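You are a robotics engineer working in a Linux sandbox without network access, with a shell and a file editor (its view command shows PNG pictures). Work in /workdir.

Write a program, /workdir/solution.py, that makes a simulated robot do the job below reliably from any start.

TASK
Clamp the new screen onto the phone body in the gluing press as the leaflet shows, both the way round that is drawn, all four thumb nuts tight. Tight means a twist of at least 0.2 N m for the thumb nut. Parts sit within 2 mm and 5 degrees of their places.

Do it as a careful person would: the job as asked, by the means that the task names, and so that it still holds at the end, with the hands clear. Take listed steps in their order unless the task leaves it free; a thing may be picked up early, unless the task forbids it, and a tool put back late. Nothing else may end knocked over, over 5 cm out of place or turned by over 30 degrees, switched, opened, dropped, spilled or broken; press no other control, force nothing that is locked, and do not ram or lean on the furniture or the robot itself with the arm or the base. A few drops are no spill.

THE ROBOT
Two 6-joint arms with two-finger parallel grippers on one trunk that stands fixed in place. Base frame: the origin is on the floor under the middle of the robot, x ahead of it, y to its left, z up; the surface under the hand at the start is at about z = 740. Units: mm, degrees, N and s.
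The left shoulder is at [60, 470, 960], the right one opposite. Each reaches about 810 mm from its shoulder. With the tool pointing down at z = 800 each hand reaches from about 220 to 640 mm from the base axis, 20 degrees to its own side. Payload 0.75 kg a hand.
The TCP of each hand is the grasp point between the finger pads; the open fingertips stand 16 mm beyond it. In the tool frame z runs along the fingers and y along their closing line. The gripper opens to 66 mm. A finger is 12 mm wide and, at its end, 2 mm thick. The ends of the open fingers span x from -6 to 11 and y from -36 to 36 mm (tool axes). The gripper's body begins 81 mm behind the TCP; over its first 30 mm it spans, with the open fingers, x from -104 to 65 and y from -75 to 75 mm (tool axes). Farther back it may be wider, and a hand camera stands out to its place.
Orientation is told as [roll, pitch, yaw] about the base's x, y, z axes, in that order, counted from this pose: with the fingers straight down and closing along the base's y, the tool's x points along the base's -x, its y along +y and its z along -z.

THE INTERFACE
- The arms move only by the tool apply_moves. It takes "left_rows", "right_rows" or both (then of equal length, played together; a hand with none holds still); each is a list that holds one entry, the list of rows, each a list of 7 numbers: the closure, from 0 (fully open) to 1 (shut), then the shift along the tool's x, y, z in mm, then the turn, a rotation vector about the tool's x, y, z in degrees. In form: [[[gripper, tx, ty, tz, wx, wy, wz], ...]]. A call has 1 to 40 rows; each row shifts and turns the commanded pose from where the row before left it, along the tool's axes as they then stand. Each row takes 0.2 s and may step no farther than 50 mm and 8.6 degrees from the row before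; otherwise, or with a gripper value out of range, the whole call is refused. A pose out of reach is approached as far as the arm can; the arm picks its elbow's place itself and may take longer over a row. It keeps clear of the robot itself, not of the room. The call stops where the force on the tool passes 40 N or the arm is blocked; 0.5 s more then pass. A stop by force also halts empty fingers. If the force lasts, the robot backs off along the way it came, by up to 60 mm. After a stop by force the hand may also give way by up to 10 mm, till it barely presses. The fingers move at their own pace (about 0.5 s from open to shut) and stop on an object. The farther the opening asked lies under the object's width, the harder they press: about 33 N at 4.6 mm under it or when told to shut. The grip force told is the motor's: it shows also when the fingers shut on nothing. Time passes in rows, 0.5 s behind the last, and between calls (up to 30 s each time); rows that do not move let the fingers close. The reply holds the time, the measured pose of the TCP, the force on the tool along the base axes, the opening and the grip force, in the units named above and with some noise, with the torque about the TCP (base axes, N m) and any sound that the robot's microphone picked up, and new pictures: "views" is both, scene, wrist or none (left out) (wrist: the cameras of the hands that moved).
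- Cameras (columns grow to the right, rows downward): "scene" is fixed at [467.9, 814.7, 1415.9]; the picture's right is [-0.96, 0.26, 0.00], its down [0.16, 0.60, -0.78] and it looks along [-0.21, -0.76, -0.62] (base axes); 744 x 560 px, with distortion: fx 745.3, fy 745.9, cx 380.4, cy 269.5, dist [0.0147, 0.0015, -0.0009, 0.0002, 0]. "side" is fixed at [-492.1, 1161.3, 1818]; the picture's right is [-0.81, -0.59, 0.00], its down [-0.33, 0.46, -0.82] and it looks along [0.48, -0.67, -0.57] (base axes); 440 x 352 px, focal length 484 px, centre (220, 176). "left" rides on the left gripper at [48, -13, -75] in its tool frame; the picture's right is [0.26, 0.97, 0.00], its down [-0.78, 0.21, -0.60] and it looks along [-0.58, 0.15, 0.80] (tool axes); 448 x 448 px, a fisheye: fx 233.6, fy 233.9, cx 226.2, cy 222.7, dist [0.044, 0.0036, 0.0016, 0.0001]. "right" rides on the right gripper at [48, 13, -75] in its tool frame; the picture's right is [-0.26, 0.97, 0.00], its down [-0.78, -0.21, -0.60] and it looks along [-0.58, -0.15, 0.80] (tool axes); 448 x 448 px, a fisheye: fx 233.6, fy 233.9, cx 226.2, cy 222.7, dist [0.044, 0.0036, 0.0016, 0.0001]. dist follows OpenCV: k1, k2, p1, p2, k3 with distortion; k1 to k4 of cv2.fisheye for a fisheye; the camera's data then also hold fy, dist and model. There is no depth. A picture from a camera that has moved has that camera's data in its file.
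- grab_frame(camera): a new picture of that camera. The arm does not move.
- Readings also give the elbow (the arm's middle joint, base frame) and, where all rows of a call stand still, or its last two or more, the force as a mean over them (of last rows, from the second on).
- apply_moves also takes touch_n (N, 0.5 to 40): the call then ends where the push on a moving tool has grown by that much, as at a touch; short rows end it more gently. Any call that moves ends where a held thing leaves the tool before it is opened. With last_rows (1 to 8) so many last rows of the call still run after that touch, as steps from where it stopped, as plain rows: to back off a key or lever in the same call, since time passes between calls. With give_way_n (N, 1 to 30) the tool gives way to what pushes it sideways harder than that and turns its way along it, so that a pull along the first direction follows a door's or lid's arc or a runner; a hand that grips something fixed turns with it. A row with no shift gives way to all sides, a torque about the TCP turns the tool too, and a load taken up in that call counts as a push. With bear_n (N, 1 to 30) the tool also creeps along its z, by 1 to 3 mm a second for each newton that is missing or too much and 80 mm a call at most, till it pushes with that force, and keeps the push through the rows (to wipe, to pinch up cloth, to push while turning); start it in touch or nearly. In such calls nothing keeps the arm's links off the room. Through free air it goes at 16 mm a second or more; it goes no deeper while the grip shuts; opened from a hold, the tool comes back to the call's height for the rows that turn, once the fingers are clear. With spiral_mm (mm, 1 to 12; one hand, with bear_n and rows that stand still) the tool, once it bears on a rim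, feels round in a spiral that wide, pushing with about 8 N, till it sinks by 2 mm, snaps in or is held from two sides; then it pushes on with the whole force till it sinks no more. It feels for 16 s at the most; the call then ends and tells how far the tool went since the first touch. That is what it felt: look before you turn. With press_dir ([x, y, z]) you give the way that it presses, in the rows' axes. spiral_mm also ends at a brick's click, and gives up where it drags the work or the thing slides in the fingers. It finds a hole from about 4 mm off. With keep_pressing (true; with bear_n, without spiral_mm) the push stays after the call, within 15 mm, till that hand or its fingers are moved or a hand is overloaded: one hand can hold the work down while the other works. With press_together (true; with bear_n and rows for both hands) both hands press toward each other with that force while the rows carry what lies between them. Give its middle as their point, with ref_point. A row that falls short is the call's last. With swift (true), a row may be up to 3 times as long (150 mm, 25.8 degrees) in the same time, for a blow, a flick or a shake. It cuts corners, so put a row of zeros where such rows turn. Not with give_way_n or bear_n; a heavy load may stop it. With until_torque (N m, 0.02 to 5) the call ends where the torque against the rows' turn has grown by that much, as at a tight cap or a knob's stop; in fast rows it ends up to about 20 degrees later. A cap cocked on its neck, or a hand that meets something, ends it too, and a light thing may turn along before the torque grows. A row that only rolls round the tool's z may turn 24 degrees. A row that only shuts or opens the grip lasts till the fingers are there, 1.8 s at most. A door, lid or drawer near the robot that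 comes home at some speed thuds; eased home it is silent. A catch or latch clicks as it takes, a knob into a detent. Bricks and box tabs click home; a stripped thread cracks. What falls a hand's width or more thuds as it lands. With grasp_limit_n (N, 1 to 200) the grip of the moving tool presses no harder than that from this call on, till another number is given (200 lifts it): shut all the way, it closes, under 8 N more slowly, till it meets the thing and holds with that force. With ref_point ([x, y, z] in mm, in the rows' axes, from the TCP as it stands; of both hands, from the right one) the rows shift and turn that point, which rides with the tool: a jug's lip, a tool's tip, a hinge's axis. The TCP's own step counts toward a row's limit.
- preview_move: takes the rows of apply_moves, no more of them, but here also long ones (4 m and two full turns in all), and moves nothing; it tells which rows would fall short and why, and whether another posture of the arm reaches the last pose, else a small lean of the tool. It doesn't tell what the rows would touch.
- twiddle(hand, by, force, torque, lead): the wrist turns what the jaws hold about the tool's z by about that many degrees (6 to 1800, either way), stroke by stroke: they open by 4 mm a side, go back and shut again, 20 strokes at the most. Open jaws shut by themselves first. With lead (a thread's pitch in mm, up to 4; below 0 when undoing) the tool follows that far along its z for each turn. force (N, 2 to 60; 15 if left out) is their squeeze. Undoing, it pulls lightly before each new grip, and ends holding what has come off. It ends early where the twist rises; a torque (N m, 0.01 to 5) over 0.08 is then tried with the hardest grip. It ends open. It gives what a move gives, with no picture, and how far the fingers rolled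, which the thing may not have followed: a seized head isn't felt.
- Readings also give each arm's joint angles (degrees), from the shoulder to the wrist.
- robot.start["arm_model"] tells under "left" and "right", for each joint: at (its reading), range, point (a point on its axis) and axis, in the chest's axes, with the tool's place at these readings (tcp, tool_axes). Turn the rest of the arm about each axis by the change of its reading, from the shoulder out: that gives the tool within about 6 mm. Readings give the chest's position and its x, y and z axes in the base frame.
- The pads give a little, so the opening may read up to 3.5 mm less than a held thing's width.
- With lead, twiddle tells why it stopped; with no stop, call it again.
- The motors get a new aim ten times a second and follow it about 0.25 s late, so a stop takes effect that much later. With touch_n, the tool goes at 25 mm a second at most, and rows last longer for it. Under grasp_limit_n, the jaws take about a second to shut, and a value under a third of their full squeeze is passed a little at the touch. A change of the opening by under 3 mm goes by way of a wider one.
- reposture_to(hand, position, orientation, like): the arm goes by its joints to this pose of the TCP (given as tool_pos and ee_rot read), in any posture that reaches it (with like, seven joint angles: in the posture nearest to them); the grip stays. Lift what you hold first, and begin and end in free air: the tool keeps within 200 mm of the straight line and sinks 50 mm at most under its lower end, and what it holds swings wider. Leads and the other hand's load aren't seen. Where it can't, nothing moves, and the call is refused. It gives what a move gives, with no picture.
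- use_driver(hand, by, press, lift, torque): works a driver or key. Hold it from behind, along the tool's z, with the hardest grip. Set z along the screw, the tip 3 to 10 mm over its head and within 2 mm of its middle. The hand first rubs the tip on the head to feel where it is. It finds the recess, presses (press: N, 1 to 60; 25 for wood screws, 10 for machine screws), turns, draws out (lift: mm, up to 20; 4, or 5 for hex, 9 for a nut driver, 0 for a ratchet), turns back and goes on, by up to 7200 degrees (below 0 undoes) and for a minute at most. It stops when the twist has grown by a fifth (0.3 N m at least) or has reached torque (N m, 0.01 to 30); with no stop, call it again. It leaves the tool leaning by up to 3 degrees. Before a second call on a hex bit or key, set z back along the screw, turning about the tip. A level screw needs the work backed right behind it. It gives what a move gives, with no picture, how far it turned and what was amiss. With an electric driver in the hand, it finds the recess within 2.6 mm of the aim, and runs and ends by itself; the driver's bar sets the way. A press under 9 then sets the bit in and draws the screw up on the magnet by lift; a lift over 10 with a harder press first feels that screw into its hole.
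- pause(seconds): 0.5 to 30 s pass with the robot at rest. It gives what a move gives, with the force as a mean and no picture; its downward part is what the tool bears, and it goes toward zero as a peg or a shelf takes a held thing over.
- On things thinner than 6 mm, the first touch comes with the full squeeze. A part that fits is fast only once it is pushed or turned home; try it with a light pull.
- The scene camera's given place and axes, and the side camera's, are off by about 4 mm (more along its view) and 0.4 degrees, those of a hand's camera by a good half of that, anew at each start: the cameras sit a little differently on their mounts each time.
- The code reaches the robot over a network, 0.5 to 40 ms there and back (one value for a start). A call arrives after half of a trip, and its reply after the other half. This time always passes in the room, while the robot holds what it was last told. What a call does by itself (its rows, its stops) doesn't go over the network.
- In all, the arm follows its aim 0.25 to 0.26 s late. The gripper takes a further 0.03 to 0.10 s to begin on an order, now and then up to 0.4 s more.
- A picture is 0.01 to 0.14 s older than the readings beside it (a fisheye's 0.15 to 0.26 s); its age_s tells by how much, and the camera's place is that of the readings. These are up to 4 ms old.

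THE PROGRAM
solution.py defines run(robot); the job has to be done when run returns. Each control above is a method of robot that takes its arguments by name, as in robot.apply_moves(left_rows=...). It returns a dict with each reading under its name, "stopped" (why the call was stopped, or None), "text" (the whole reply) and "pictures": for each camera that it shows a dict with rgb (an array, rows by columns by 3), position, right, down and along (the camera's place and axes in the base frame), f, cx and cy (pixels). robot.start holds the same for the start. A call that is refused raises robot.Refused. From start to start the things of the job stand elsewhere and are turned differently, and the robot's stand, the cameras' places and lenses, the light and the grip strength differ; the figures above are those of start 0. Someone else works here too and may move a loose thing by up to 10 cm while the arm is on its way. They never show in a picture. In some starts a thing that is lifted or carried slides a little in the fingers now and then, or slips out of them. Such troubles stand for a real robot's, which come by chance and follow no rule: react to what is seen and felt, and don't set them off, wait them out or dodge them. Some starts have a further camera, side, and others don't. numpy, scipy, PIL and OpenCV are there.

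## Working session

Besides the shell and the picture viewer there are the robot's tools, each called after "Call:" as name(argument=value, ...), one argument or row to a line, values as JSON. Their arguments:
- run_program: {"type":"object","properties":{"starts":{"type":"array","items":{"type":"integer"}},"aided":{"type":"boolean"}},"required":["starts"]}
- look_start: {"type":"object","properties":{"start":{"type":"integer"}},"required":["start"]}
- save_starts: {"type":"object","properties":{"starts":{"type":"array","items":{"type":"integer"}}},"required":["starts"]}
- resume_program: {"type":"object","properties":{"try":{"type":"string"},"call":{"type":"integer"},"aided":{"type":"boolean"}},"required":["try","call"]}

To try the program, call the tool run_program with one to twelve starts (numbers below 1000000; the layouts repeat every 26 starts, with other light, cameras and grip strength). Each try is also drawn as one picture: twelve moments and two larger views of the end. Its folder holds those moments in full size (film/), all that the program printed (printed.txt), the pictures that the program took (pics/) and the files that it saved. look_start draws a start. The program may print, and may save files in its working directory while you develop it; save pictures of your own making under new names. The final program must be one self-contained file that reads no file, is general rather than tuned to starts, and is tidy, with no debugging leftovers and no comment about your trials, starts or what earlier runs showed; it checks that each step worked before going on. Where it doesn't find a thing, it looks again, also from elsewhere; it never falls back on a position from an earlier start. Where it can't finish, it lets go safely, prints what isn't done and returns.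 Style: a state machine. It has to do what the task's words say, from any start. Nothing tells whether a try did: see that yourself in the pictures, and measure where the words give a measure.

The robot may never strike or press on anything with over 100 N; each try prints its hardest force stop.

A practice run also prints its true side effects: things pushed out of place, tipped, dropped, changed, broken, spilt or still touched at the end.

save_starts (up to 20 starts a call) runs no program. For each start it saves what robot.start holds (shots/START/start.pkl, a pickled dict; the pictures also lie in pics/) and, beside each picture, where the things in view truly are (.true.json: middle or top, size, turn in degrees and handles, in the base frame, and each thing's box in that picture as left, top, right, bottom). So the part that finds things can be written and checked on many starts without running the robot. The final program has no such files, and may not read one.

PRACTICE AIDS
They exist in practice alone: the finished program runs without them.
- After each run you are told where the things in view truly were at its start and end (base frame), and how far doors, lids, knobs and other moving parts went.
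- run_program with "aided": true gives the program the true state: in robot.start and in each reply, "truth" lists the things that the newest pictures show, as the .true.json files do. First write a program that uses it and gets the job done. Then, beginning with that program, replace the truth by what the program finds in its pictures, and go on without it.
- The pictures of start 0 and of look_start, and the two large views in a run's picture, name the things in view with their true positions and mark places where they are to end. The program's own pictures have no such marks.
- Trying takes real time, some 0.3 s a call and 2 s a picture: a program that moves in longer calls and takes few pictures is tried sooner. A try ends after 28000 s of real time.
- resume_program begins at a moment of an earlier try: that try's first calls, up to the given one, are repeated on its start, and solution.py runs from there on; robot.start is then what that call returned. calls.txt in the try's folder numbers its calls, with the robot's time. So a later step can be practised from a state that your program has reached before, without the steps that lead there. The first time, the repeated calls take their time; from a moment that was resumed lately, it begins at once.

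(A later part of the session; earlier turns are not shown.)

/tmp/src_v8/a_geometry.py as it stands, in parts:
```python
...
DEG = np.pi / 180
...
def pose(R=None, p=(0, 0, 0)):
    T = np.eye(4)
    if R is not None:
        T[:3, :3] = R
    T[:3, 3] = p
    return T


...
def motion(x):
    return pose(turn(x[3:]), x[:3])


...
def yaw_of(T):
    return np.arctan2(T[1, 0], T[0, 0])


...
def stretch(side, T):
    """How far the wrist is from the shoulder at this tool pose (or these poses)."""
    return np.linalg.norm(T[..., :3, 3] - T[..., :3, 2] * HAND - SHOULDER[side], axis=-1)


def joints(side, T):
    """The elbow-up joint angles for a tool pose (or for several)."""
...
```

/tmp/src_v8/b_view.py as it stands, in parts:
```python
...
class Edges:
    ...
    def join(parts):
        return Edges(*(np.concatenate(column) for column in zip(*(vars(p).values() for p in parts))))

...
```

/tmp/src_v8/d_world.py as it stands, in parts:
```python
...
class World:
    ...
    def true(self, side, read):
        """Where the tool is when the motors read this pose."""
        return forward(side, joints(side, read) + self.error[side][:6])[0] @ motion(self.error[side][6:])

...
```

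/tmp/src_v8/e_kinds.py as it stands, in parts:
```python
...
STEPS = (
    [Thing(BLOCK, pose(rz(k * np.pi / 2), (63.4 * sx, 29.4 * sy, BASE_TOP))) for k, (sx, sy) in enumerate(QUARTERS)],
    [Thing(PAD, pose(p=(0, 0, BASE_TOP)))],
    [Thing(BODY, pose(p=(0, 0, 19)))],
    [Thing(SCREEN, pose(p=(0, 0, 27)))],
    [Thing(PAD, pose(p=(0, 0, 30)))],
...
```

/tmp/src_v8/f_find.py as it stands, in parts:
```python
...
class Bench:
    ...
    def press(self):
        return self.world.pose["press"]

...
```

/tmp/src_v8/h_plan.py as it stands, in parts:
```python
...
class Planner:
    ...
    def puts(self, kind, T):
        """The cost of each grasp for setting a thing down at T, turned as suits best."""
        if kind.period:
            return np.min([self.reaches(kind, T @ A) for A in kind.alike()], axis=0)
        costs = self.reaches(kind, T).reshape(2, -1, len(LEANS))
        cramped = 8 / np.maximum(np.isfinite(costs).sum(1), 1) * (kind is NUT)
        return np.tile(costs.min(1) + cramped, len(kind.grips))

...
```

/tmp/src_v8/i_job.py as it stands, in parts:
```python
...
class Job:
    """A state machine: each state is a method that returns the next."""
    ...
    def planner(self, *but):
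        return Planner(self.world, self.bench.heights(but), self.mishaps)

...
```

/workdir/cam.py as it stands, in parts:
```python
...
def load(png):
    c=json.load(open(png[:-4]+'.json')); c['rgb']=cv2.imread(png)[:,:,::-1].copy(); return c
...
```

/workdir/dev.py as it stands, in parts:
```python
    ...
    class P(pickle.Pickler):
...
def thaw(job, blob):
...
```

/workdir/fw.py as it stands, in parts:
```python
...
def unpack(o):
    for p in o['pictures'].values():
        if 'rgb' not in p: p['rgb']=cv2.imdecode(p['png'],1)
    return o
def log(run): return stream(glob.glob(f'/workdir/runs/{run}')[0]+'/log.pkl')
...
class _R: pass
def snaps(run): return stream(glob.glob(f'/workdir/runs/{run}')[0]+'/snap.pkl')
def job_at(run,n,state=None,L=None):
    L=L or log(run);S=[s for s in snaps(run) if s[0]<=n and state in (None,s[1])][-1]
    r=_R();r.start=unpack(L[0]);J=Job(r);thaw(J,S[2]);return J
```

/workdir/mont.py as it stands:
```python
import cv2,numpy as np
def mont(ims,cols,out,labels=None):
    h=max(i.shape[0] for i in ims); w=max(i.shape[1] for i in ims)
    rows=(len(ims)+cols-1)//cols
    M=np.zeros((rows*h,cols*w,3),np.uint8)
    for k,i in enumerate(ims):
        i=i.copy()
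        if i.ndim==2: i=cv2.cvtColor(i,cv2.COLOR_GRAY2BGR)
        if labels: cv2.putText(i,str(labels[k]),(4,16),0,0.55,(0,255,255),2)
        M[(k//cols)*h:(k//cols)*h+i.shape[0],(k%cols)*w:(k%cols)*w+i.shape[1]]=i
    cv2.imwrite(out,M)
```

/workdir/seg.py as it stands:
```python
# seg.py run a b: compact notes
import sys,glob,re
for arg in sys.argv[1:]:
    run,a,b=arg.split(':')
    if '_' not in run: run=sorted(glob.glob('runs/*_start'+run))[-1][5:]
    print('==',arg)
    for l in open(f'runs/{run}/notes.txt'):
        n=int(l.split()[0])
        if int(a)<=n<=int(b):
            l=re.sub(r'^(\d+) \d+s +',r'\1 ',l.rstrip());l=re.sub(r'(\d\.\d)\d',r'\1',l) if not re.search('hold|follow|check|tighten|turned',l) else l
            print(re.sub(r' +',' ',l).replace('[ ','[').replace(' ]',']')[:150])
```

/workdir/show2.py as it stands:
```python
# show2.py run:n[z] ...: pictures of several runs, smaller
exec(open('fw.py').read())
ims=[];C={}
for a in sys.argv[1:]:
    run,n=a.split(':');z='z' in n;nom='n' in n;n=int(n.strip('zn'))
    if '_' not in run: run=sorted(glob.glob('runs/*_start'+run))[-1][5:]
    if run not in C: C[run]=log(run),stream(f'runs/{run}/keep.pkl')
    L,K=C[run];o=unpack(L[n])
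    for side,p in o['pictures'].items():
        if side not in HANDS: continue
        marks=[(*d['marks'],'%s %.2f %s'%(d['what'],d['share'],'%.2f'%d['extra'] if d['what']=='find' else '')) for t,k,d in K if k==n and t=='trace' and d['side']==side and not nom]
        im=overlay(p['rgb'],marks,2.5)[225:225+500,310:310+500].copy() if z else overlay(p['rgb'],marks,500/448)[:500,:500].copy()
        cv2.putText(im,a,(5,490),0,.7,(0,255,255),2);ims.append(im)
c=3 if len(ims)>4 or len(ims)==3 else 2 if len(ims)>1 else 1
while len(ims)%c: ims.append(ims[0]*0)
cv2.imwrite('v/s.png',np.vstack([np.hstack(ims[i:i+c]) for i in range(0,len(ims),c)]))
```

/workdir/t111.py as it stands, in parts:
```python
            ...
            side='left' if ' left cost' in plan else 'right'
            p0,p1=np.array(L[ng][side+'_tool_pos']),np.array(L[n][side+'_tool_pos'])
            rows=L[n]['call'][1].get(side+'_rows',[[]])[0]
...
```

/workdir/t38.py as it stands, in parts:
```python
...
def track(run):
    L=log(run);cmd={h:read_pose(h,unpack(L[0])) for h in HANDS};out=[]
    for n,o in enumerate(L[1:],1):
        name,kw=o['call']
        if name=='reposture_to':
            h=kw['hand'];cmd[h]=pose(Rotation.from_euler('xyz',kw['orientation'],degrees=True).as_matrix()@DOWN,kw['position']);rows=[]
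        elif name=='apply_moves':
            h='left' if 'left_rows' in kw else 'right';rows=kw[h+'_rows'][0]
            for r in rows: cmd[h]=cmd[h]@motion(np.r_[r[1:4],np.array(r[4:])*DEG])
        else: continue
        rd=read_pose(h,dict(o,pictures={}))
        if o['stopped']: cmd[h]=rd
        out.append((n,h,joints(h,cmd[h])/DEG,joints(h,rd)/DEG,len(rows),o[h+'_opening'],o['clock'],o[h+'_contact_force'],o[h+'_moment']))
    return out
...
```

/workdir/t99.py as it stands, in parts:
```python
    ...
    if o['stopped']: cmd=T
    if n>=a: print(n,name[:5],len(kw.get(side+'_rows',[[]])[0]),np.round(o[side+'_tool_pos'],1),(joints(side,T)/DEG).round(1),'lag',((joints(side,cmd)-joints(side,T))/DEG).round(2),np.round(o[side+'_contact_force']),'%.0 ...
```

```bash
cd /workdir && cat fw.py | head -60; cat > t113.py <<'EOF'
# all pull tests: rise, force change
exec(open('fw.py').read())
import re
rows=[]
for f in sorted(glob.glob('runs/025_*/notes.txt')+glob.glob('runs/021_*/notes.txt')):
    r=f.split('/')[1]; L=None
    lines=[l.split() for l in open(f)]
    for i,w in enumerate(lines):
        if w[2]=='first':
            if L is None: L=log(r)
            n=int(w[0]); s=' '.join(w[4:])
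            nxt=[]
            for v in lines[i+1:i+6]:
                if v[2]=='pulled': nxt.append((int(v[0]),float(v[4])))
                elif v[2] in('seated','not','TROUBLE','stopped'): nxt.append(v[2]);break
            side='left' if 'left_rows' in L[n]['call'][1] else 'right'
            F=lambda k:L[k][side+'_contact_force'][2]
            Z=lambda k:L[k][side+'_tool_pos'][2]
            print(r[2:].replace('_start',':'),n,side[0],re.sub(r' +',' ',s),'| F %.0f'%F(n),' '.join(('%.1f/%.0fN'%(x[1],F(x[0])) if not isinstance(x,str) else x) for x in nxt))
EOF
python t113.py | cut -c1-120
```

```text
import glob,pickle,sys,time,os
for _f in sorted(glob.glob('/workdir/src/[a-z]_*.py')): exec(compile(open(_f).read(),_f,'exec'))
from mont import mont
np.set_printoptions(precision=2,suppress=True,linewidth=180)
def draw(v,sc=2,crop=None,gam=.7):
    im=(255*(v.lens['rgb'][:,:,::-1]/255.)**gam).astype(np.uint8)
    im=cv2.resize(im,None,fx=sc,fy=sc,interpolation=cv2.INTER_CUBIC)
    uv,ok=v.debug[:2]
    for u,a in zip(uv,ok): cv2.circle(im,tuple(((u+.5)*sc*16-8).astype(int)),14,(0,255,0) if a else (0,0,255),-1,cv2.LINE_AA,4)
    if crop:
        c=((uv.min(0)+uv.max(0))/2*sc).astype(int);r=int(crop*sc)
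        im=cv2.copyMakeBorder(im,r,r,r,r,0)[c[1]:c[1]+2*r,c[0]:c[0]+2*r]
    return im
def rect(v,X,z,x0,x1,y0,y1,s,gam=.8):
    xs,ys=np.meshgrid(np.arange(x0,x1,1/s),np.arange(y1,y0,-1/s))
    uv=v.project(carry(X,np.stack([xs,ys,xs*0+z],-1)))
    im=View.sample(np.ascontiguousarray(v.lens['rgb'][:,:,::-1]),uv,cv2.INTER_CUBIC)
    return (255*(im/255.)**gam).astype(np.uint8)
def note(*a,**k): pass
def keep(*a,**k): pass
def stream(p):
    out=[]
    for q in sorted(glob.glob(p+'*')):
        with open(q,'rb') as f:
            while True:
                try: out.append(pickle.load(f))
                except (EOFError,pickle.UnpicklingError): break
    return out
def unpack(o):
    for p in o['pictures'].values():
        if 'rgb' not in p: p['rgb']=cv2.imdecode(p['png'],1)
    return o
def log(run): return stream(glob.glob(f'/workdir/runs/{run}')[0]+'/log.pkl')
TRACE=[]
def trace(view,tag,kind,fit,extra=None): TRACE.append((tag,kind.name,fit.share,fit.count,extra,getattr(fit,'debug',(np.zeros((0,2)),[]))[:2]))
def overlay(rgb,marks,sc=1.4):
    im=cv2.resize((255*(rgb[:,:,::-1]/255.)**.7).astype(np.uint8),None,fx=sc,fy=sc,interpolation=cv2.INTER_CUBIC)
    for uv,ok,txt in marks:
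        for u,a in zip(uv,ok): cv2.circle(im,tuple(((u+.5)*sc*16-8).astype(int)),10,(0,255,0) if a else (0,0,255),-1,cv2.LINE_AA,4)
        if len(uv): cv2.putText(im,txt,tuple(np.maximum(uv.min(0)*sc,(0,12)).astype(int)),0,.42,(255,0,255),1,cv2.LINE_AA)
    return im
NAME={'corner block':BLOCK,'silicone pad':PAD,'phone body':BODY,'new screen':SCREEN,'pressure plate':PLATE,'nylon washer':WASHER,'thumb nut':NUT,'press base':PRESS}
def mapimg(B):
    H=B.heights();im=np.dstack([H*0,np.clip((H-740)*2,0,255),H*0]).astype(np.uint8)
    for t in B.loose: cv2.putText(im,t.kind.name.split()[-1][:2]+'%.1f'%t.merit,cells(t.pose[:3,3]).tolist(),0,.35,(255,255,255))
    return im[100:620,30:400]
import io,zlib,base64
_ALL_STEPS=STEPS
_src=open('/workdir/dev.py').read()
exec(_src[_src.index('def _named'):_src.index('def snapshot')]+_src[_src.index('def thaw'):_src.index('def restore')])
class _R: pass
def snaps(run): return stream(glob.glob(f'/workdir/runs/{run}')[0]+'/snap.pkl')
def job_at(run,n,state=None,L=None):
    L=L or log(run);S=[s for s in snaps(run) if s[0]<=n and state in (None,s[1])][-1]
    r=_R();r.start=unpack(L[0]);J=Job(r);thaw(J,S[2]);return J
1:28 472 r 11 [ 0.09 -0.52 -0.11] 0.05 | F 9 5.9/-17N 7.0/-18N not
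1:28 481 r 12 [ 0.75 0.5 -0.27] -0.05 | F 7 0.7/-17N seated
1:28 586 l 44 [0.41 0.17 1.45] 0.05 | F 11 0.9/-16N seated
1:28 683 l 44 [-0.84 0.31 1.37] 0.06 | F 8 0.7/-15N seated
1:28 752 r 12 [-0.99 0.12 0.52] -0.04 | F 4 0.3/-12N seated
1:29 480 r 44 [ 0.1 -0.63 2.25] 0.05 | F 5 1.5/-17N seated
1:29 553 l 44 [2.44 0. 2.53] 0.06 | F 9 1.3/-15N seated
1:29 609 r 22 [-0.74 0.55 0.32] 0.04 | F 7 0.1/-10N seated
1:29 709 l 44 [-0.81 0.38 1.14] 0.07 | F 8 1.3/-17N seated
1:31 477 r 19 [-2.32 1.04 -0.17] 0.02 | F 6 0.7/-13N seated
1:31 639 l 28 [-1.17 -1.37 1.15] -0.00 | F 5 3.7/-15N 3.4/-17N seated
1:31 775 l 44 [-2.21 -0.45 1.73] 0.03 | F -1 0.7/-17N seated
1:31 843 r 13 [-5.03 -0.71 -2.48] 0.03 | F 5 16.6/-2N not
1:31 854 r 13 [-3.93 -1.26 -1.69] -0.02 | F 3 15.4/-2N not
1:31 862 r 13 [-4.73 -0.82 -1.69] -0.02 | F 4 22.0/-1N not
1:31 875 r 14 [-1.6 1.02 -0.28] 0.05 | F 7 1.0/-12N seated
1:33 490 l 11 [-0.99 0.27 0.66] -0.08 | F 8 0.3/-10N seated
1:33 650 r 11 [ 0.99 -0.78 -0.03] -0.07 | F 7 2.8/-15N 3.5/-18N seated
1:33 739 l 44 [-0.33 0.32 1.7 ] 0.06 | F 8 0.2/-14N seated
1:33 819 l 46 [-0.61 0.35 2.86] 0.01 | F 1 0.2/-15N seated
1:34 423 l 44 [-0.01 1.03 1.55] 0.07 | F 8 0.9/-19N seated
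1:34 489 r 21 [-1.88 1.79 0.86] 0.08 | F 5 1.6/-5N seated
1:34 564 l 43 [-1.51 0.31 0.54] -0.03 | F 6 1.4/-17N seated
1:34 625 r 14 [-1.38 0.27 0.3 ] -0.01 | F 8 0.4/-10N seated
1:36 462 l 23 [-0.27 0.39 1.17] -0.01 | F 0 1.4/-14N seated
1:36 535 r 44 [-0.16 -0.68 1.7 ] 0.07 | F 3 0.3/-11N seated
1:36 598 r 17 [-2.01 -0.33 -0.14] 0.04 | F 4 2.3/-17N 0.5/-14N seated
1:36 750 r 10 [ 0.05 -0.63 -0.72] -0.05 | F 7 1.1/-10N seated
1:41 557 r 27 [-0.57 0.74 1.51] 0.03 | F 6 6.4/-14N 13.7/-15N not
1:41 564 r 27 [ 0.95 -0.29 1.24] 0.06 | F 4 4.3/-16N 11.1/-16N not
1:41 650 r 44 [-2.4 1.05 1.36] 0.04 | F 7 0.4/-14N seated
1:41 741 l 44 [-0.93 0.56 2. ] 0.07 | F 4 0.6/-13N seated
1:41 825 l 18 [-2.56 2.75 0.23] -0.04 | F 1 8.2/-15N not
1:41 833 l 21 [-0.72 1.49 0.32] 0.04 | F 3 15.1/-16N not
1:41 839 l 23 [-2.86 2.19 -0.79] 0.08 | F -3 1.6/-4N seated
1:42 433 r 44 [-1.4 -1.37 1.44] 0.01 | F -1 1.9/-16N seated
1:42 486 r 37 [-0.38 -0.95 1.49] 0.02 | F 5 0.8/-17N seated
1:42 565 l 43 [-0.74 0.76 1.33] 0.06 | F 6 2.6/-16N 4.0/-19N seated
1:42 646 l 44 [ 0.1 -0.89 2.32] 0.02 | F 4 0.7/-16N seated
1:46 412 r 44 [-0.78 -0.72 2.27] 0.04 | F 4 0.5/-15N seated
1:46 487 r 44 [-1.41 -1.13 2.2 ] 0.07 | F 5 0.5/-16N seated
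1:46 588 l 18 [0.43 3.37 0.39] 0.06 | F 3 1.6/-17N seated
1:46 761 r 5 [-0.06 0.1 -0.57] -0.07 | F 6 2.6/-16N 6.9/-16N seated
1:47 447 l 44 [0.29 0.34 1.23] 0.01 | F 10 0.7/-15N seated
1:47 548 l 44 [-1.46 0.88 2.02] 0.04 | F 2 0.5/-18N seated
1:47 609 r 44 [-0.51 -1.7 0.55] 0.04 | F 5 0.1/-17N seated
1:47 676 r 24 [ 0.71 -3.32 0.06] 0.00 | F 2 0.4/-16N seated
1:56 472 l 44 [-2.51 0.51 1.96] 0.01 | F 1 0.5/-15N seated
1:56 536 r 27 [ 0.49 -0.02 1.77] 0.05 | F 7 0.2/-11N seated
1:56 608 r 12 [-0.07 0.15 0.28] 0.02 | F 6 0.4/-12N seated
1:56 786 l 44 [-1.5 0.76 1.19] -0.02 | F 8 2.4/-15N 3.4/-15N seated
5:60 473 l 43 [-0.98 0.67 1.04] 0.06 | F 10 1.0/-19N seated
5:60 540 r 21 [-3.55 1.94 1.14] 0.04 | F 0 2.6/-16N 5.3/-17N seated
5:60 624 r 15 [-1.25 0.66 0.41] -0.03 | F 6 1.8/-16N seated
5:60 706 l 43 [-0.65 0.07 1.86] 0.06 | F 9 1.0/-16N seated
5:61 395 l 18 [0.18 0.92 0.77] 0.05 | F 6 0.3/-9N seated
5:61 541 l 44 [-1.32 -0.59 1.31] 0.03 | F 5 0.4/-15N seated
5:61 632 l 44 [-1. 0.56 1.93] -0.01 | F 1 0.2/-17N seated
5:61 718 l 44 [-0.28 0.66 1.88] 0.05 | F 11 0.6/-12N seated
5:62 488 l 21 [1.86 0.95 1.83] 0.05 | F 1 7.4/-16N not
5:62 496 l 24 [-0.28 -1.22 0.44] 0.06 | F 6 7.8/-15N not
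5:62 502 l 26 [-2.03 -0.24 -0.39] 0.07 | F 0 5.8/-17N 11.8/-17N not
5:62 512 l 28 [-2.82 -0.53 -1.42] 0.08 | F 4 16.8/-15N not
5:62 627 r 44 [-0.36 0.68 1.94] 0.09 | F 3 0.2/-17N seated
5:62 715 r 18 [-0.44 0.64 0.21] -0.03 | F 5 5.7/-16N 11.0/-16N not
5:62 725 r 18 [-2.82 -0.27 -1.79] 0.02 | F 4 14.9/-3N not
5:62 735 r 18 [-1.06 0.18 0.07] 0.03 | F 3 4.0/-15N 12.1/-16N not
5:62 746 r 20 [ 0.17 -0.19 0.13] -0.02 | F 6 8.6/-16N not
5:62 758 r 21 [ 0.06 0.38 -0.07] 0.04 | F 3 9.9/-14N not
5:63 422 l 44 [-0.72 -0.5 3.11] 0.03 | F 0 1.4/-14N seated
5:63 487 r 44 [-0.99 0.84 2.01] 0.06 | F 2 2.5/-11N 5.1/-15N seated
5:63 568 r 6 [-0.2 0.26 0.63] 0.00 | F 11 0.5/-12N seated
5:63 694 l 44 [-1.96 -0.14 2.55] 0.04 | F 10 2.9/-17N 4.4/-19N seated
5:64 629 r 44 [0.97 1.15 2.35] 0.06 | F -2 0.2/-17N seated
5:64 685 r 39 [-0.22 0.43 0.97] 0.01 | F 5 2.8/-16N 6.3/-16N seated
5:64 744 r 12 [-0.1 -0.25 0.22] -0.00 | F 9 0.2/-8N seated
5:64 835 r 8 [-1.68 -1.42 -1.24] 0.06 | F 4 14.0/-4N not
5:64 844 r 8 [-2.03 -0.82 -0.27] -0.00 | F 5 0.3/-8N seated
5:65 415 r 14 [-1.37 0.48 0.67] 0.04 | F 5 5.5/-17N 7.1/-17N not
5:65 422 r 14 [-0.58 0.66 0.57] 0.08 | F 4 6.0/-18N stopped
5:65 534 l 44 [-0.54 0.45 1.69] -0.03 | F -1 0.6/-16N seated
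5:65 618 l 44 [-1.71 0.07 0.88] 0.01 | F 10 0.5/-17N seated
5:65 675 r 15 [ 0.07 0.19 -0.22] -0.06 | F 10 0.2/-7N seated
5:67 474 r 28 [-0.45 0.31 1.4 ] 0.07 | F 2 0.5/-10N seated
5:67 549 r 45 [-1.16 -0.06 2.96] 0.03 | F 6 1.0/-14N seated
5:67 633 l 18 [7.69 9.35 6.45] 0.03 | F 6 4.2/-2N 16.0/-0N not
5:67 646 l 21 [2.49 3.2 3.97] 0.04 | F 7 6.4/-14N 13.0/-16N not
5:67 655 l 23 [ 0.89 5.92 -4.01] 0.03 | F -10 39.4/-16N not
5:67 679 l 36 [ -5.45 2.36 -11.67] -0.01 | F -0 47.4/-2N not
5:67 693 l 36 [-1.12 -0.21 1.28] 0.05 | F 2 5.0/-18N 23.0/-17N not
5:67 705 l 44 [ 9.99 3.91 -1.53] 0.34 | F 12 20.4/-2N not
5:67 736 l 44 [-1.16 0.19 3. ] 0.01 | F 1 1.7/-16N seated
5:67 825 r 11 [-0.97 0.86 -0.59] 0.03 | F 1 1.1/-8N seated
5:68 497 r 33 [0.05 0.87 1.78] 0.01 | F 3 0.2/-7N seated
5:68 568 r 44 [-0.78 -0.07 2.51] -0.00 | F 4 0.8/-16N seated
5:68 656 l 44 [0.01 0.17 1.61] 0.01 | F 4 0.6/-15N seated
5:68 739 l 44 [-1.37 0.55 2.54] -0.01 | F 3 0.7/-18N seated
5:69 462 r 19 [-1.98 -0.23 0.11] 0.04 | F 6 0.6/-15N seated
5:69 620 r 11 [-0.19 -0.53 -0.15] 0.03 | F 5 0.7/-11N seated
5:69 860 l 44 [-0.81 1.1 0.96] 0.05 | F 8 0.6/-13N seated
5:69 939 l 30 [-0.69 -1.28 0.44] -0.02 | F 6 0.1/-11N seated
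5:71 452 r 29 [-1.26 -0.18 1.68] 0.00 | F 2 -0.1/-16N seated
5:71 544 l 43 [-0.85 -0.77 0.45] 0.01 | F 6 0.4/-17N seated
5:71 637 l 44 [-1.47 -0.49 1.01] 0.01 | F 0 0.4/-16N seated
5:71 725 r 8 [-2.45 -0.97 0.73] 0.06 | F 7 -0.2/-10N seated
```

```bash
cd /workdir && python seg.py 67:606:640 | cut -c1-130; cat > t114.py <<'EOF'
exec(open('fw.py').read())
for f in sorted(glob.glob('runs/025_*/notes.txt')+glob.glob('runs/021_*/notes.txt')):
    r=f.split('/')[1]; L=log(r)
    ns=[int(l.split()[0]) for l in open(f) if l.split()[2] in('overhang',) or l.split()[2:4]==['STATE','check']]
    out={'left':[],'right':[]}
    for n in ns:
        side='left' if 'left_rows' in L[n]['call'][1] else 'right'
        if L[n]['call'][0]=='apply_moves': out[side].append(L[n][side+'_contact_force'][2])
    print(r,*['%s n%d min %.0f p10 %.0f med %.0f'%(s[0],len(v),min(v),np.percentile(v,10),np.median(v)) for s,v in out.items() if v])
EOF
python t114.py
```

```text
== 67:606:640
606 lower: left 2.1 pushed 0.0 [-1.8 -0.1]
607 lower: left 0.5 pushed 0.0 [-1.5 -0.0]
608 gripped 25.0 [-1.5 -0.0 -0.5 0.1 0.2 -0.0]
609 hold thumb nut 0.82 40 [0.13 0.05 -0.07 -0.21 0.86 -0.]
609 overhang -3.5
609 STATE lay_down
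611 aim 0 [-0.1 2.8 0. 0.7 -0.4 0.2] height 7.6
612 aim 1 [-0.4 0.7 0. 0.2 -0.2 0.0] height 6.4
612 lower: left 14.4 pushed 0.0 [-1.9 -1.5]
613 lower: left 11.2 pushed 0.0 [-2.1 -1.9]
614 lower: left 8.6 pushed 0.0 [-1.4 -0.9]
615 lower: left 8.4 pushed 3.7 [-1.5 -1.3]
616 lower: left 8.3 pushed 7.6 [-1.5 -1.2]
616 laid at [-1.5 -1.2 -0.2 -0.3 0.1 0.3]
619 plan thumb nut [334.6 36.8 740.2] left cost 3.1 lean 14 width 26 place [-92. 34.3]
619 STATE approach
621 found off by [0.5 0.7 -1.2] lean 0
621 plan thumb nut [335.1 37.6 739.0] left cost 3.1 lean 14 width 26 place [-92. 34.3]
621 STATE grasp
622 follow thumb nut 0.82 61 [-0.24 0.27 -1.61 -0.16 -0.22 -0.06]
623 aim 0 [3.8 -5.4 0. -1.3 -1. 0.1] height 5.9
624 aim 1 [1.2 -0.3 0. -0.0 -0.2 0.1] height 5.7
624 lower: left 5.7 pushed 0.0 [-0.3 1.9]
625 lower: left 0.5 pushed 0.0 [0.0 1.1]
626 gripped 25.8 [0.0 1.1 -0.4 0.3 -0.0 0.0]
627 hold thumb nut 0.96 48 [0.07 0.08 1.88 0.45 0.26 -0.01]
627 overhang -1.2
627 STATE insert
628 hold thumb nut 0.92 46 [-0.28 0.39 0.4 0.38 0.18 -0.01]
628 follow press 0.60 134 [4.09 6.9 3.68 0.53 -0.39 0.31]
629 hold thumb nut 0.96 48 [-0.17 0.22 0.16 0.45 0.24 0.]
629 follow press 0.71 163 [-0.09 -1.18 -0.86 -0.34 0.01 -0.13]
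629 aim 0 [1.3 -0.9 -0. -0.1 -0.6 -0.3] height 29.2
630 aim 1 [0.1 0.7 0. 0.0 -0.4 -0.2] height 46.1
630 lower: left 51.1 pushed 0.0 [-7.8 8.9]
631 lower: left 33.5 pushed 0.0 [-5.4 7.9]
632 lower: left 38.9 pushed 9.4 [-5.2 8.1]
633 first stroke 18 [7.6 9.3 6.4] 0.0
634 pulled up 4.2 25.9
635 pulled again 16.0 25.9
635 not in [8.5 7.7 -9.5 0.3 -1.3 134.6]
637 hold thumb nut 0.89 42 [-0.19 0.48 1.81 -0.12 -0. 0.02]
637 follow press 0.84 163 [-1.84 -3.85 -0.33 0.21 0.39 0.65]
637 aim 0 [-0.2 0.1 0. -0.4 -0.9 0.2] height 0.2
637 lower: left 5.2 pushed 0.0 [-0.3 0.2]
638 lower: left 3.7 pushed 2.5 [-0.7 -0.0]
639 lower: left 3.6 pushed 5.7 [-0.8 -0.0]
640 lower: left -0.7 pushed 0.0 [-1.2 -0.5]
640 not in [-1.2 -0.5 5.6 -0.5 -0.9 0.6]
021_start28 l n28 min -5 p10 -4 med -3 r n12 min -3 p10 -3 med -2
021_start29 l n20 min -6 p10 -4 med -3 r n18 min -4 p10 -3 med -3
021_start31 l n22 min -5 p10 -4 med -2 r n18 min -4 p10 -3 med -3
021_start33 l n31 min -4 p10 -4 med -3 r n10 min -3 p10 -3 med -3
021_start34 l n24 min -5 p10 -3 med -2 r n12 min -4 p10 -3 med -2
021_start36 l n21 min -4 p10 -3 med -2 r n19 min -3 p10 -3 med -2
021_start39 l n13 min -4 p10 -3 med -3 r n2 min -3 p10 -3 med -3
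021_start41 l n20 min -4 p10 -4 med -3 r n20 min -6 p10 -4 med -3
021_start42 l n20 min -5 p10 -4 med -2 r n19 min -4 p10 -3 med -3
021_start46 l n15 min -4 p10 -3 med -2 r n22 min -4 p10 -4 med -3
021_start47 l n22 min -5 p10 -4 med -3 r n16 min -4 p10 -4 med -3
021_start56 l n22 min -5 p10 -3 med -3 r n18 min -4 p10 -3 med -3
025_start60 l n26 min -5 p10 -4 med -3 r n11 min -4 p10 -4 med -3
025_start61 l n34 min -6 p10 -4 med -3 r n4 min -4 p10 -4 med -3
025_start62 l n19 min -5 p10 -3 med -3 r n17 min -4 p10 -3 med -3
025_start63 l n22 min -5 p10 -3 med -3 r n16 min -4 p10 -3 med -2
025_start64 l n11 min -4 p10 -3 med -3 r n31 min -5 p10 -4 med -3
025_start65 l n27 min -5 p10 -4 med -3 r n10 min -3 p10 -3 med -3
025_start66 l n4 min -3 p10 -3 med -3 r n5 min -3 p10 -3 med -3
025_start67 l n16 min -4 p10 -4 med -3 r n24 min -4 p10 -3 med -3
025_start68 l n22 min -5 p10 -3 med -3 r n18 min -4 p10 -3 med -3
025_start69 l n22 min -5 p10 -3 med -3 r n18 min -3 p10 -3 med -3
025_start70 l n4 min -3 p10 -3 med -2 r n6 min -3 p10 -3 med -3
025_start71 l n23 min -4 p10 -3 med -3 r n15 min -4 p10 -4 med -3
```

```bash
cd /workdir && cat > t115.py <<'EOF'
exec(open('fw.py').read())
L=log(sys.argv[1]);s=sys.argv[2]
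for n in range(int(sys.argv[3]),int(sys.argv[4])+1):
    o=L[n];rows=o['call'][1].get(s+'_rows',[[]])[0]
    print(n,o['call'][0][:5],len(rows),np.array(o[s+'_tool_pos']),np.array(o[s+'_joint angles']),np.array(o[s+'_contact_force']),o['stopped'],[l for l in o['text'].split('\n') if not re.match(r'(left|right|clock|chest)',l)][:3] if 0 else '')
print(L[int(sys.argv[3])+3]['text'][:600])
EOF
sed -i '1a import re' t115.py; python t115.py 025_start67 left 626 641
```

```text
626 apply 1 [339.5  28.3 761.1] [57.4 39.8  0.  92.4  1.7 29.6 -5.3] [-2.3  3.4  0.2] None 
627 apply 4 [338.4  28.6 786.2] [57.4 36.7  0.  92.3  1.5 33.1 -5.1] [ 0.3 -0.7 -3.2] None 
628 apply 18 [528.8  59.8 833.7] [ 45.7  64.2   0.   27.9 -14.4  80.7  75.9] [-5.7  6.1 -0.3] None 
629 apply 3 [537.1  52.  844.5] [ 45.7  65.4   0.   23.7 -14.5  80.8  75.9] [-7.6  7.7  2.1] None 
630 apply 2 [540.1  48.4 861.8] [ 45.8  64.9   0.   21.6 -14.6  81.6  75.7] [-8.8  9.1  3.8] None 
631 apply 2 [537.8  49.1 843.8] [ 45.9  65.5   0.   23.8 -14.7  79.9  75.9] [-5.6  5.8  2.8] None 
632 apply 2 [537.6  49.  849.2] [ 45.9  65.    0.   23.8 -14.6  80.3  75.8] [-12.8  13.5   3.2] None 
633 apply 18 [527.5  51.5 808. ] [ 37.2  63.8   0.   33.9  15.2  73.1 -71.6] [-8.   3.5  6.3] None 
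634 apply 2 [526.   52.5 812.1] [ 37.2  63.7   0.   33.2  15.2  74.5 -71.1] [ 0.6  0.4 -2.1] None 
635 apply 2 [526.8  52.7 823.9] [ 37.2  63.4   0.   31.7  15.1  76.4 -70.4] [-2.   2.2 -0.4] None 
636 apply 25 [535.3  52.8 847.6] [ 45.8  65.2   0.   23.5 -14.6  81.6  74.8] [-10.   11.1   2.3] None 
637 apply 4 [528.   58.7 811.6] [ 46.   66.4   0.   27.9 -14.9  79.3  76.3] [-15.4  16.7 -10.5] None 
638 apply 2 [528.5  59.  810.1] [ 45.9  66.7   0.   27.6 -14.8  79.3  76.1] [-11.3  10.7  -3.4] None 
639 apply 2 [528.6  59.  810. ] [ 45.9  66.7   0.   27.6 -14.9  79.2  76.1] [-12.   11.4   0. ] None 
640 apply 2 [528.9  59.4 805.7] [ 45.9  66.7   0.   28.4 -15.1  78.4  76. ] [-11.8  12.8   1.6] None 
641 apply 3 [525.2  60.9 805.9] [ 46.1  65.7   0.   30.2 -15.2  78.3  76.9] [ 14.4 -13.7  -7.5] None 
clock: 965.4
left_tool_pos: [537.1, 52.0, 844.5]
left_ee_rot: [-6.2, -16.5, 30.1]
left_contact_force: [-7.6, 7.7, 2.1]
left_moment: [0.09, 0.05, 0.0]
left_opening: 25.8
left_gripper_force: 33.0
left_joint angles: [45.7, 65.4, 0.0, 23.7, -14.5, 80.8, 75.9]
left_elbow: [269.5, 257.3, 1028.9]
right_tool_pos: [288.6, -381.6, 963.1]
right_ee_rot: [0.0, -4.3, 1.7]
right_contact_force: [0.8, 0.7, 0.3]
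right_moment: [0.07, -0.04, 0.01]
right_opening: 66.3
right_gripper_force: 0.0
right_joint angles: [22.4, -21.1, 0.0, 130.3, -1.6, 66.8, 21.2]
right_elbow: [11.6, -492.0, 1260.2]
left joints allow a tur
```

```bash
cd /workdir && cat > t116.py <<'EOF'
exec(open('fw.py').read())
r,s,a,b=sys.argv[1],sys.argv[2],int(sys.argv[3]),int(sys.argv[4])
L=log(r);S=[x for x in snaps(r) if x[0]<=a][-1];J=job_at(r,a,L=L);C=J.arms[s].command
for n in range(S[0]+1,b+1):
    o=L[n]
    for row in o['call'][1].get(s+'_rows',[[]])[0]: C=C@motion(np.r_[row[1:4],np.array(row[4:])*DEG])
    q=np.delete(o[s+'_joint angles'],2)
    print(n,'cmd',C[:3,3],joints(s,C)/DEG,'%.0f'%stretch(s,C),'lag',joints(s,C)/DEG-q)
print('press',J.bench.press[:3,3],yaw_of(J.bench.press)/DEG,[l.pose[:2,3] for l in J.bench.leaflets],J.world.error[s][:6]/DEG)
EOF
python t116.py 025_start67 left 627 641; python show2.py 67:628 67:629 67:637
```

```text
628 cmd [534.26  60.64 848.58] [-45.44  62.91  27.9   14.92  80.51 -76.33] 599 lag [ -91.14   -1.29   -0.     29.32   -0.19 -152.23]
629 cmd [539.92  56.2  839.51] [-45.38  65.36  24.89  15.02  79.92 -76.4 ] 602 lag [ -91.08   -0.04    1.19   29.52   -0.88 -152.3 ]
630 cmd [538.97  53.49 839.96] [-45.7   65.36  24.89  15.33  79.64 -76.4 ] 602 lag [ -91.5     0.46    3.29   29.93   -1.96 -152.1 ]
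631 cmd [538.59  53.88 837.15] [-45.7   65.62  24.89  15.33  79.64 -76.4 ] 602 lag [ -91.6     0.12    1.09   30.03   -0.26 -152.3 ]
632 cmd [538.2   54.28 834.33] [-45.7   65.87  24.89  15.33  79.64 -76.4 ] 602 lag [ -91.6     0.87    1.09   29.93   -0.66 -152.2 ]
633 cmd [539.36  63.54 815.52] [-35.82  62.57  34.99 -14.92  72.46  72.04] 593 lag [-73.02  -1.23   1.09 -30.12  -0.64 143.64]
634 cmd [535.93  51.33 846.02] [-36.88  60.69  33.11 -14.84  74.22  70.65] 595 lag [-74.08  -3.01  -0.09 -30.04  -0.28 141.75]
635 cmd [534.28  52.46 851.02] [-36.88  60.64  32.17 -14.75  75.83  70.11] 596 lag [-74.08  -2.76   0.47 -29.85  -0.57 140.51]
636 cmd [535.18  56.83 838.14] [-45.81  64.98  25.9   15.53  80.38 -75.9 ] 601 lag [ -91.61   -0.22    2.4    30.13   -1.22 -150.7 ]
637 cmd [533.39  58.91 820.  ] [-45.81  65.4   28.45  15.7   78.28 -76.5 ] 599 lag [ -91.81   -1.      0.55   30.6    -1.02 -152.8 ]
638 cmd [531.57  60.78 808.8 ] [-45.81  66.43  28.45  15.7   78.28 -76.5 ] 599 lag [ -91.71   -0.27    0.85   30.5    -1.02 -152.6 ]
639 cmd [531.18  61.19 806.48] [-45.81  66.64  28.45  15.7   78.28 -76.5 ] 599 lag [ -91.71   -0.06    0.85   30.6    -0.92 -152.6 ]
640 cmd [530.68  61.7  803.64] [-45.81  66.91  28.45  15.7   78.28 -76.5 ] 599 lag [ -91.71    0.21    0.05   30.8    -0.12 -152.5 ]
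641 cmd [531.82  57.49 851.78] [-46.12  60.98  31.39  16.1   78.1  -77.42] 597 lag [ -92.22   -4.72    1.19   31.3    -0.2  -154.32]
press [488.12 -21.8  739.96] -89.19804026495537 [array([601.22, -33.43]), array([ 606.02, -619.32])] [-0.04 -0.07 -0.23  0.57  4.13 -1.79]
```

View /workdir/v/s.png

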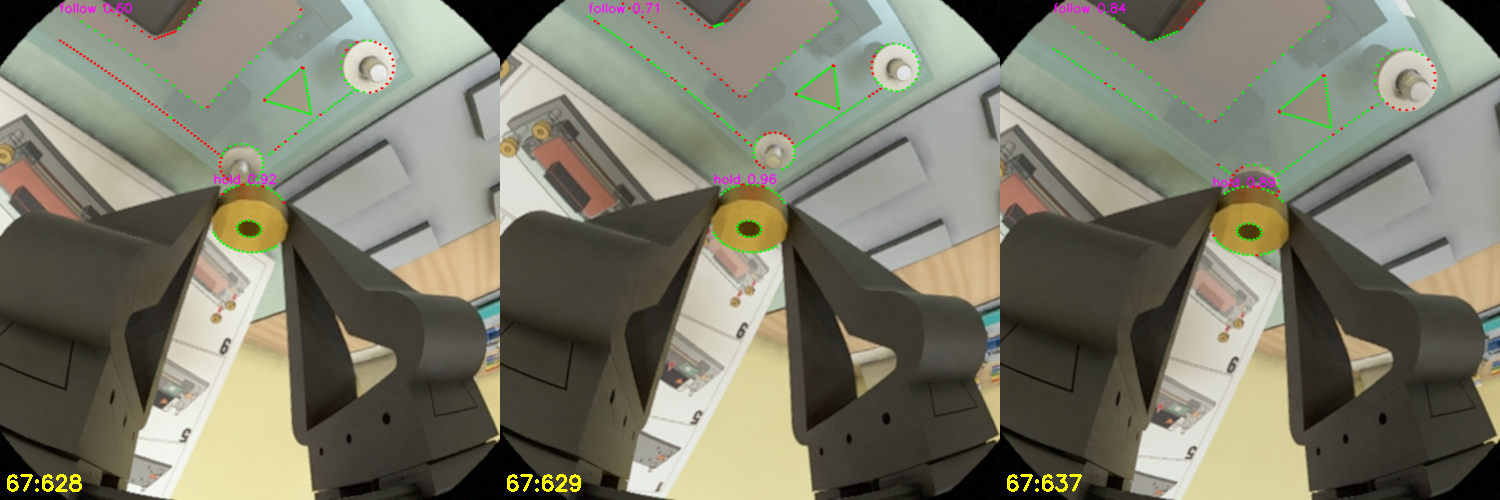

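```bash
cd /workdir && cat t110.py; grep -E "plan|STATE (insert|survey|inspect|lay_down|finish)|TROUBLE|not in|seated" runs/025_start66/notes.txt | cut -c1-140 | head -70
```

```text
exec(open('fw.py').read())
E=pickle.load(open('/tmp/E.pkl','rb'))
J=job_at('025_start66',131,'choose');B=J.bench;P0=B.press.copy();P0[:2,3]=566,7
def margin(place,dz,err):
    J.world.error['left'][:6],J.world.error['right'][:6]=err
    out=[]
    for side in (0,1):
        m=None
        for dx in range(-12,32,4):
            J.world.pose["press"]=shifted(P0,(dx,0,0));P=PL[dx]
            if np.isfinite(P.puts(place.kind,shifted(B.press@place.pose,dz*UP))[side]).any(): m=dx
            else: break
        out.append(m)
    return out
for i,step in enumerate(STEPS[1:6],1):
    PL={}
    for dx in range(-12,32,4):
        J.world.pose["press"]=shifted(P0,(dx,0,0));PL[dx]=J.planner()
    place=step[0]
    for dz in (0,5,10):
        print(place.kind.name,dz,[margin(place,dz,E[k][1:3])[0] for k in range(0,len(E),4)],margin(place,dz,E[0][1:3])[1])
    B.placed[place]=Thing(place.kind,place.pose)
2 2s STATE survey
11 37s plan corner block [ 583.75 -149.38  742.12] right cost 6.2 lean 21 width 29 place [ 63.4 -29.4]
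12 45s plan corner block [ 581.73 -151.    745.25] right cost 6.3 lean 21 width 29 place [ 63.4 -29.4]
19 54s STATE insert
29 65s    seated [ 0.68  0.52 -0.32 -0.12 -0.58  0.11]
32 69s plan corner block [ 407.01 -136.06  743.91] left cost 11.3 lean 33 width 13 place [-63.4  29.4]
34 78s plan corner block [ 408.07 -135.26  743.54] left cost 11.4 lean 33 width 13 place [-63.4  29.4]
41 86s STATE insert
53 100s    seated [-0.24 -0.36 -0.73 -0.37 -0.19  0.62]
56 104s plan corner block [ 693.93 -309.29  742.  ] right cost 11.7 lean 21 width 13 spot [422.97 -45.99]
58 112s plan corner block [ 689.69 -306.62  739.7 ] right cost 11.7 lean 21 width 13 spot [422.97 -45.99]
64 119s STATE lay_down
75 133s plan corner block [425.25 -44.61 747.47] left cost 3.6 lean 21 width 13 place [-63.4 -29.4]
77 141s plan corner block [424.83 -46.2  746.95] left cost 3.5 lean 21 width 13 place [-63.4 -29.4]
84 149s STATE insert
95 160s    seated [ 0.4   0.04  0.51 -0.59 -0.4   0.28]
97 162s plan corner block [ 510.75 -263.3   742.  ] right cost 12.2 lean 33 width 13 place [63.4 29.4]
99 172s plan corner block [ 509.5  -261.66  744.33] right cost 11.8 lean 33 width 13 place [63.4 29.4]
109 183s STATE insert
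118 194s    seated [-0.02  0.27 -1.13  0.35  0.03  0.09]
121 198s plan silicone pad [411.39 274.31 749.34] left cost 1000.0 lean 0 width 58 place [0. 0.]
121 198s STATE inspect
123 204s plan silicone pad [396.36 278.02 752.46] left cost 1000.0 lean 0 width 58 place [0. 0.]
123 204s STATE survey
131 250s plan silicone pad [398.07 278.27 751.22] left cost 1000.0 lean 0 width 58 place [0. 0.]
131 250s STATE inspect
133 256s plan silicone pad [397.52 277.09 752.53] left cost 1000.0 lean 0 width 58 place [0. 0.]
133 256s STATE survey
141 302s plan silicone pad [397.61 277.73 752.95] left cost 1000.0 lean 0 width 58 place [0. 0.]
141 302s STATE inspect
143 308s plan silicone pad [397.95 277.56 752.91] left cost 1000.0 lean 0 width 58 place [0. 0.]
143 308s STATE survey
151 353s plan silicone pad [397.87 278.83 754.51] left cost 27.3 lean 45 width 58 place [0. 0.]
153 365s plan silicone pad [396.9  277.36 752.45] left cost 1000.0 lean 0 width 58 place [0. 0.]
153 365s STATE inspect
154 373s plan silicone pad [397.85 277.4  753.3 ] left cost 1000.0 lean 0 width 58 place [0. 0.]
154 373s STATE survey
154 373s STATE finish
```

View /workdir/shots/14/pics/000_scene.png

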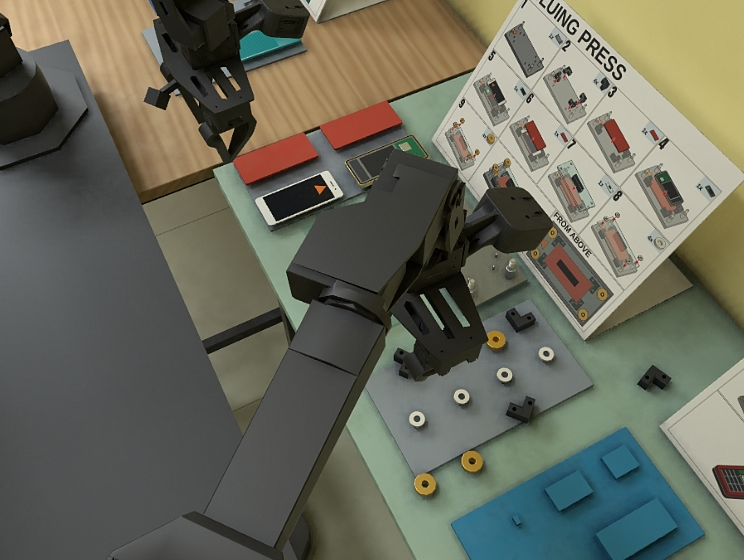

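```bash
cd /workdir && cat > t117.py <<'EOF'
exec(open('fw.py').read())
for f in sorted(glob.glob('runs/025_*')+glob.glob('runs/021_*')):
    r=f[5:];S=snaps(r);n,_,blob=next(s for s in S if s[1]=='choose')
    L=[next(iter([pickle.load(open(f+'/log.pkl','rb'))]))]
    r0=_R();r0.start=unpack(L[0]);J=Job(r0);thaw(J,blob);B=J.bench;P=J.planner()
    out=[]
    for k in (1,5):
        place=STEPS[k][0];puts=P.puts(place.kind,B.press@place.pose).min(1)
        takes=np.min([J.planner(t).takes(t.kind,t.pose).min(1) for t in B.loose if t.kind is place.kind] or [[np.inf]*2],0)
        out.append('%s put %s take %s'%(place.kind.name[-5:],puts.round(1),takes.round(0)))
    print(int(r.split('start')[1])%26,r[4:],B.press[:2,3].round(),'%.0f'%(yaw_of(B.press)/DEG),*out)
EOF
python t117.py | sort -n; python - <<'EOF'
import json,glob
for s in range(26):
    fs=glob.glob(f'/workdir/shots/{s}/pics/*.true.json')
    for f in fs:
        d=json.load(open(f)); d=d if isinstance(d,list) else d.get('things',d)
        p=[t for t in d if 'base' in str(t.get('name'))]
        if p: print(s,p[0].get('middle') or p[0].get('top'),end='; ');break
EOF
```

```text
2 start28 [488. 120.] -97 e pad put [0.1 inf] take [ 0. inf] plate put [0.1 inf] take [0. 2.]
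3 start29 [461.  30.] -86 e pad put [0.  1.2] take [ 0. inf] plate put [0.2 1.9] take [inf inf]
4 start56 [508.  19.] -72 e pad put [0.5 inf] take [ 0. inf] plate put [1.1 inf] take [0. 0.]
5 start31 [524.  60.] -89 e pad put [0.6 inf] take [ 0. inf] plate put [1.2 inf] take [0. 0.]
7 start33 [508. 124.] -85 e pad put [0.1 inf] take [ 0. inf] plate put [0.1 inf] take [0. 1.]
8 start34 [436. 117.] 92 e pad put [0.1 5.2] take [ 0. inf] plate put [0.1 5.5] take [0. 1.]
8 start60 [435. 117.] 92 e pad put [0.1 5. ] take [ 0. inf] plate put [0.1 5.4] take [0. 1.]
9 start61 [520. 173.] -94 e pad put [0.1 inf] take [ 0. inf] plate put [0.1 inf] take [0. 3.]
10 start36 [503.  16.] -90 e pad put [0.7 1.8] take [ 0. inf] plate put [1.6 2.9] take [0. 0.]
10 start62 [502.  16.] -90 e pad put [0.7 1.7] take [ 0. inf] plate put [1.5 2.8] take [0. 0.]
11 start63 [470.  59.] -87 e pad put [0. 2.] take [ 0. inf] plate put [0.2 3.6] take [0. 0.]
12 start64 [487. -26.] -88 e pad put [1.2 0.3] take [ 0. inf] plate put [2.3 0.9] take [0. 0.]
13 start39 [459. 124.] -94 e pad put [0.1 6.7] take [ 0. inf] plate put [0.1 9. ] take [0. 1.]
13 start65 [458. 123.] -94 e pad put [0.1 7.5] take [ 0. inf] plate put [0.1 8.7] take [0. 1.]
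14 start66 [569.   7.] -88 e pad put [9.3 inf] take [ 0. inf] plate put [9.9 inf] take [0. 1.]
15 start41 [494. -21.] -88 e pad put [1.2 0.6] take [ 0. inf] plate put [2.4 1.2] take [0. 0.]
15 start67 [492. -21.] -88 e pad put [1.2 0.6] take [ 0. inf] plate put [2.4 1.2] take [0. 0.]
16 start42 [458.  18.] -93 e pad put [0.2 0.5] take [ 0. inf] plate put [0.6 1.2] take [0. 0.]
16 start68 [458.  18.] -93 e pad put [0.2 0.5] take [ 0. inf] plate put [0.6 1.2] take [0. 0.]
17 start69 [512.  69.] -87 e pad put [0.2 inf] take [ 0. inf] plate put [0.6 inf] take [0. 0.]
18 start70 [487.  15.] -88 e pad put [0.6 1.2] take [ 0. inf] plate put [1.2 2. ] take [0. 0.]
19 start71 [463.  74.] -86 e pad put [0.  3.3] take [ 0. inf] plate put [0.  4.1] take [0. 0.]
20 start46 [491. -34.] -89 e pad put [1.9 0.2] take [ 0. inf] plate put [2.9 0.7] take [0. 0.]
21 start47 [437.  63.] -92 e pad put [0.  1.2] take [ 0. inf] plate put [0.  1.9] take [0. 0.]
0 None; 1 None; 2 None; 3 None; 4 None; 5 None; 6 None; 7 None; 8 None; 9 None; 10 None; 11 None; 12 None; 13 None; 14 None; 15 None; 16 None; 17 None; 18 None; 19 None; 20 None; 21 None; 22 None; 23 None; 24 None; 25 None; 
```

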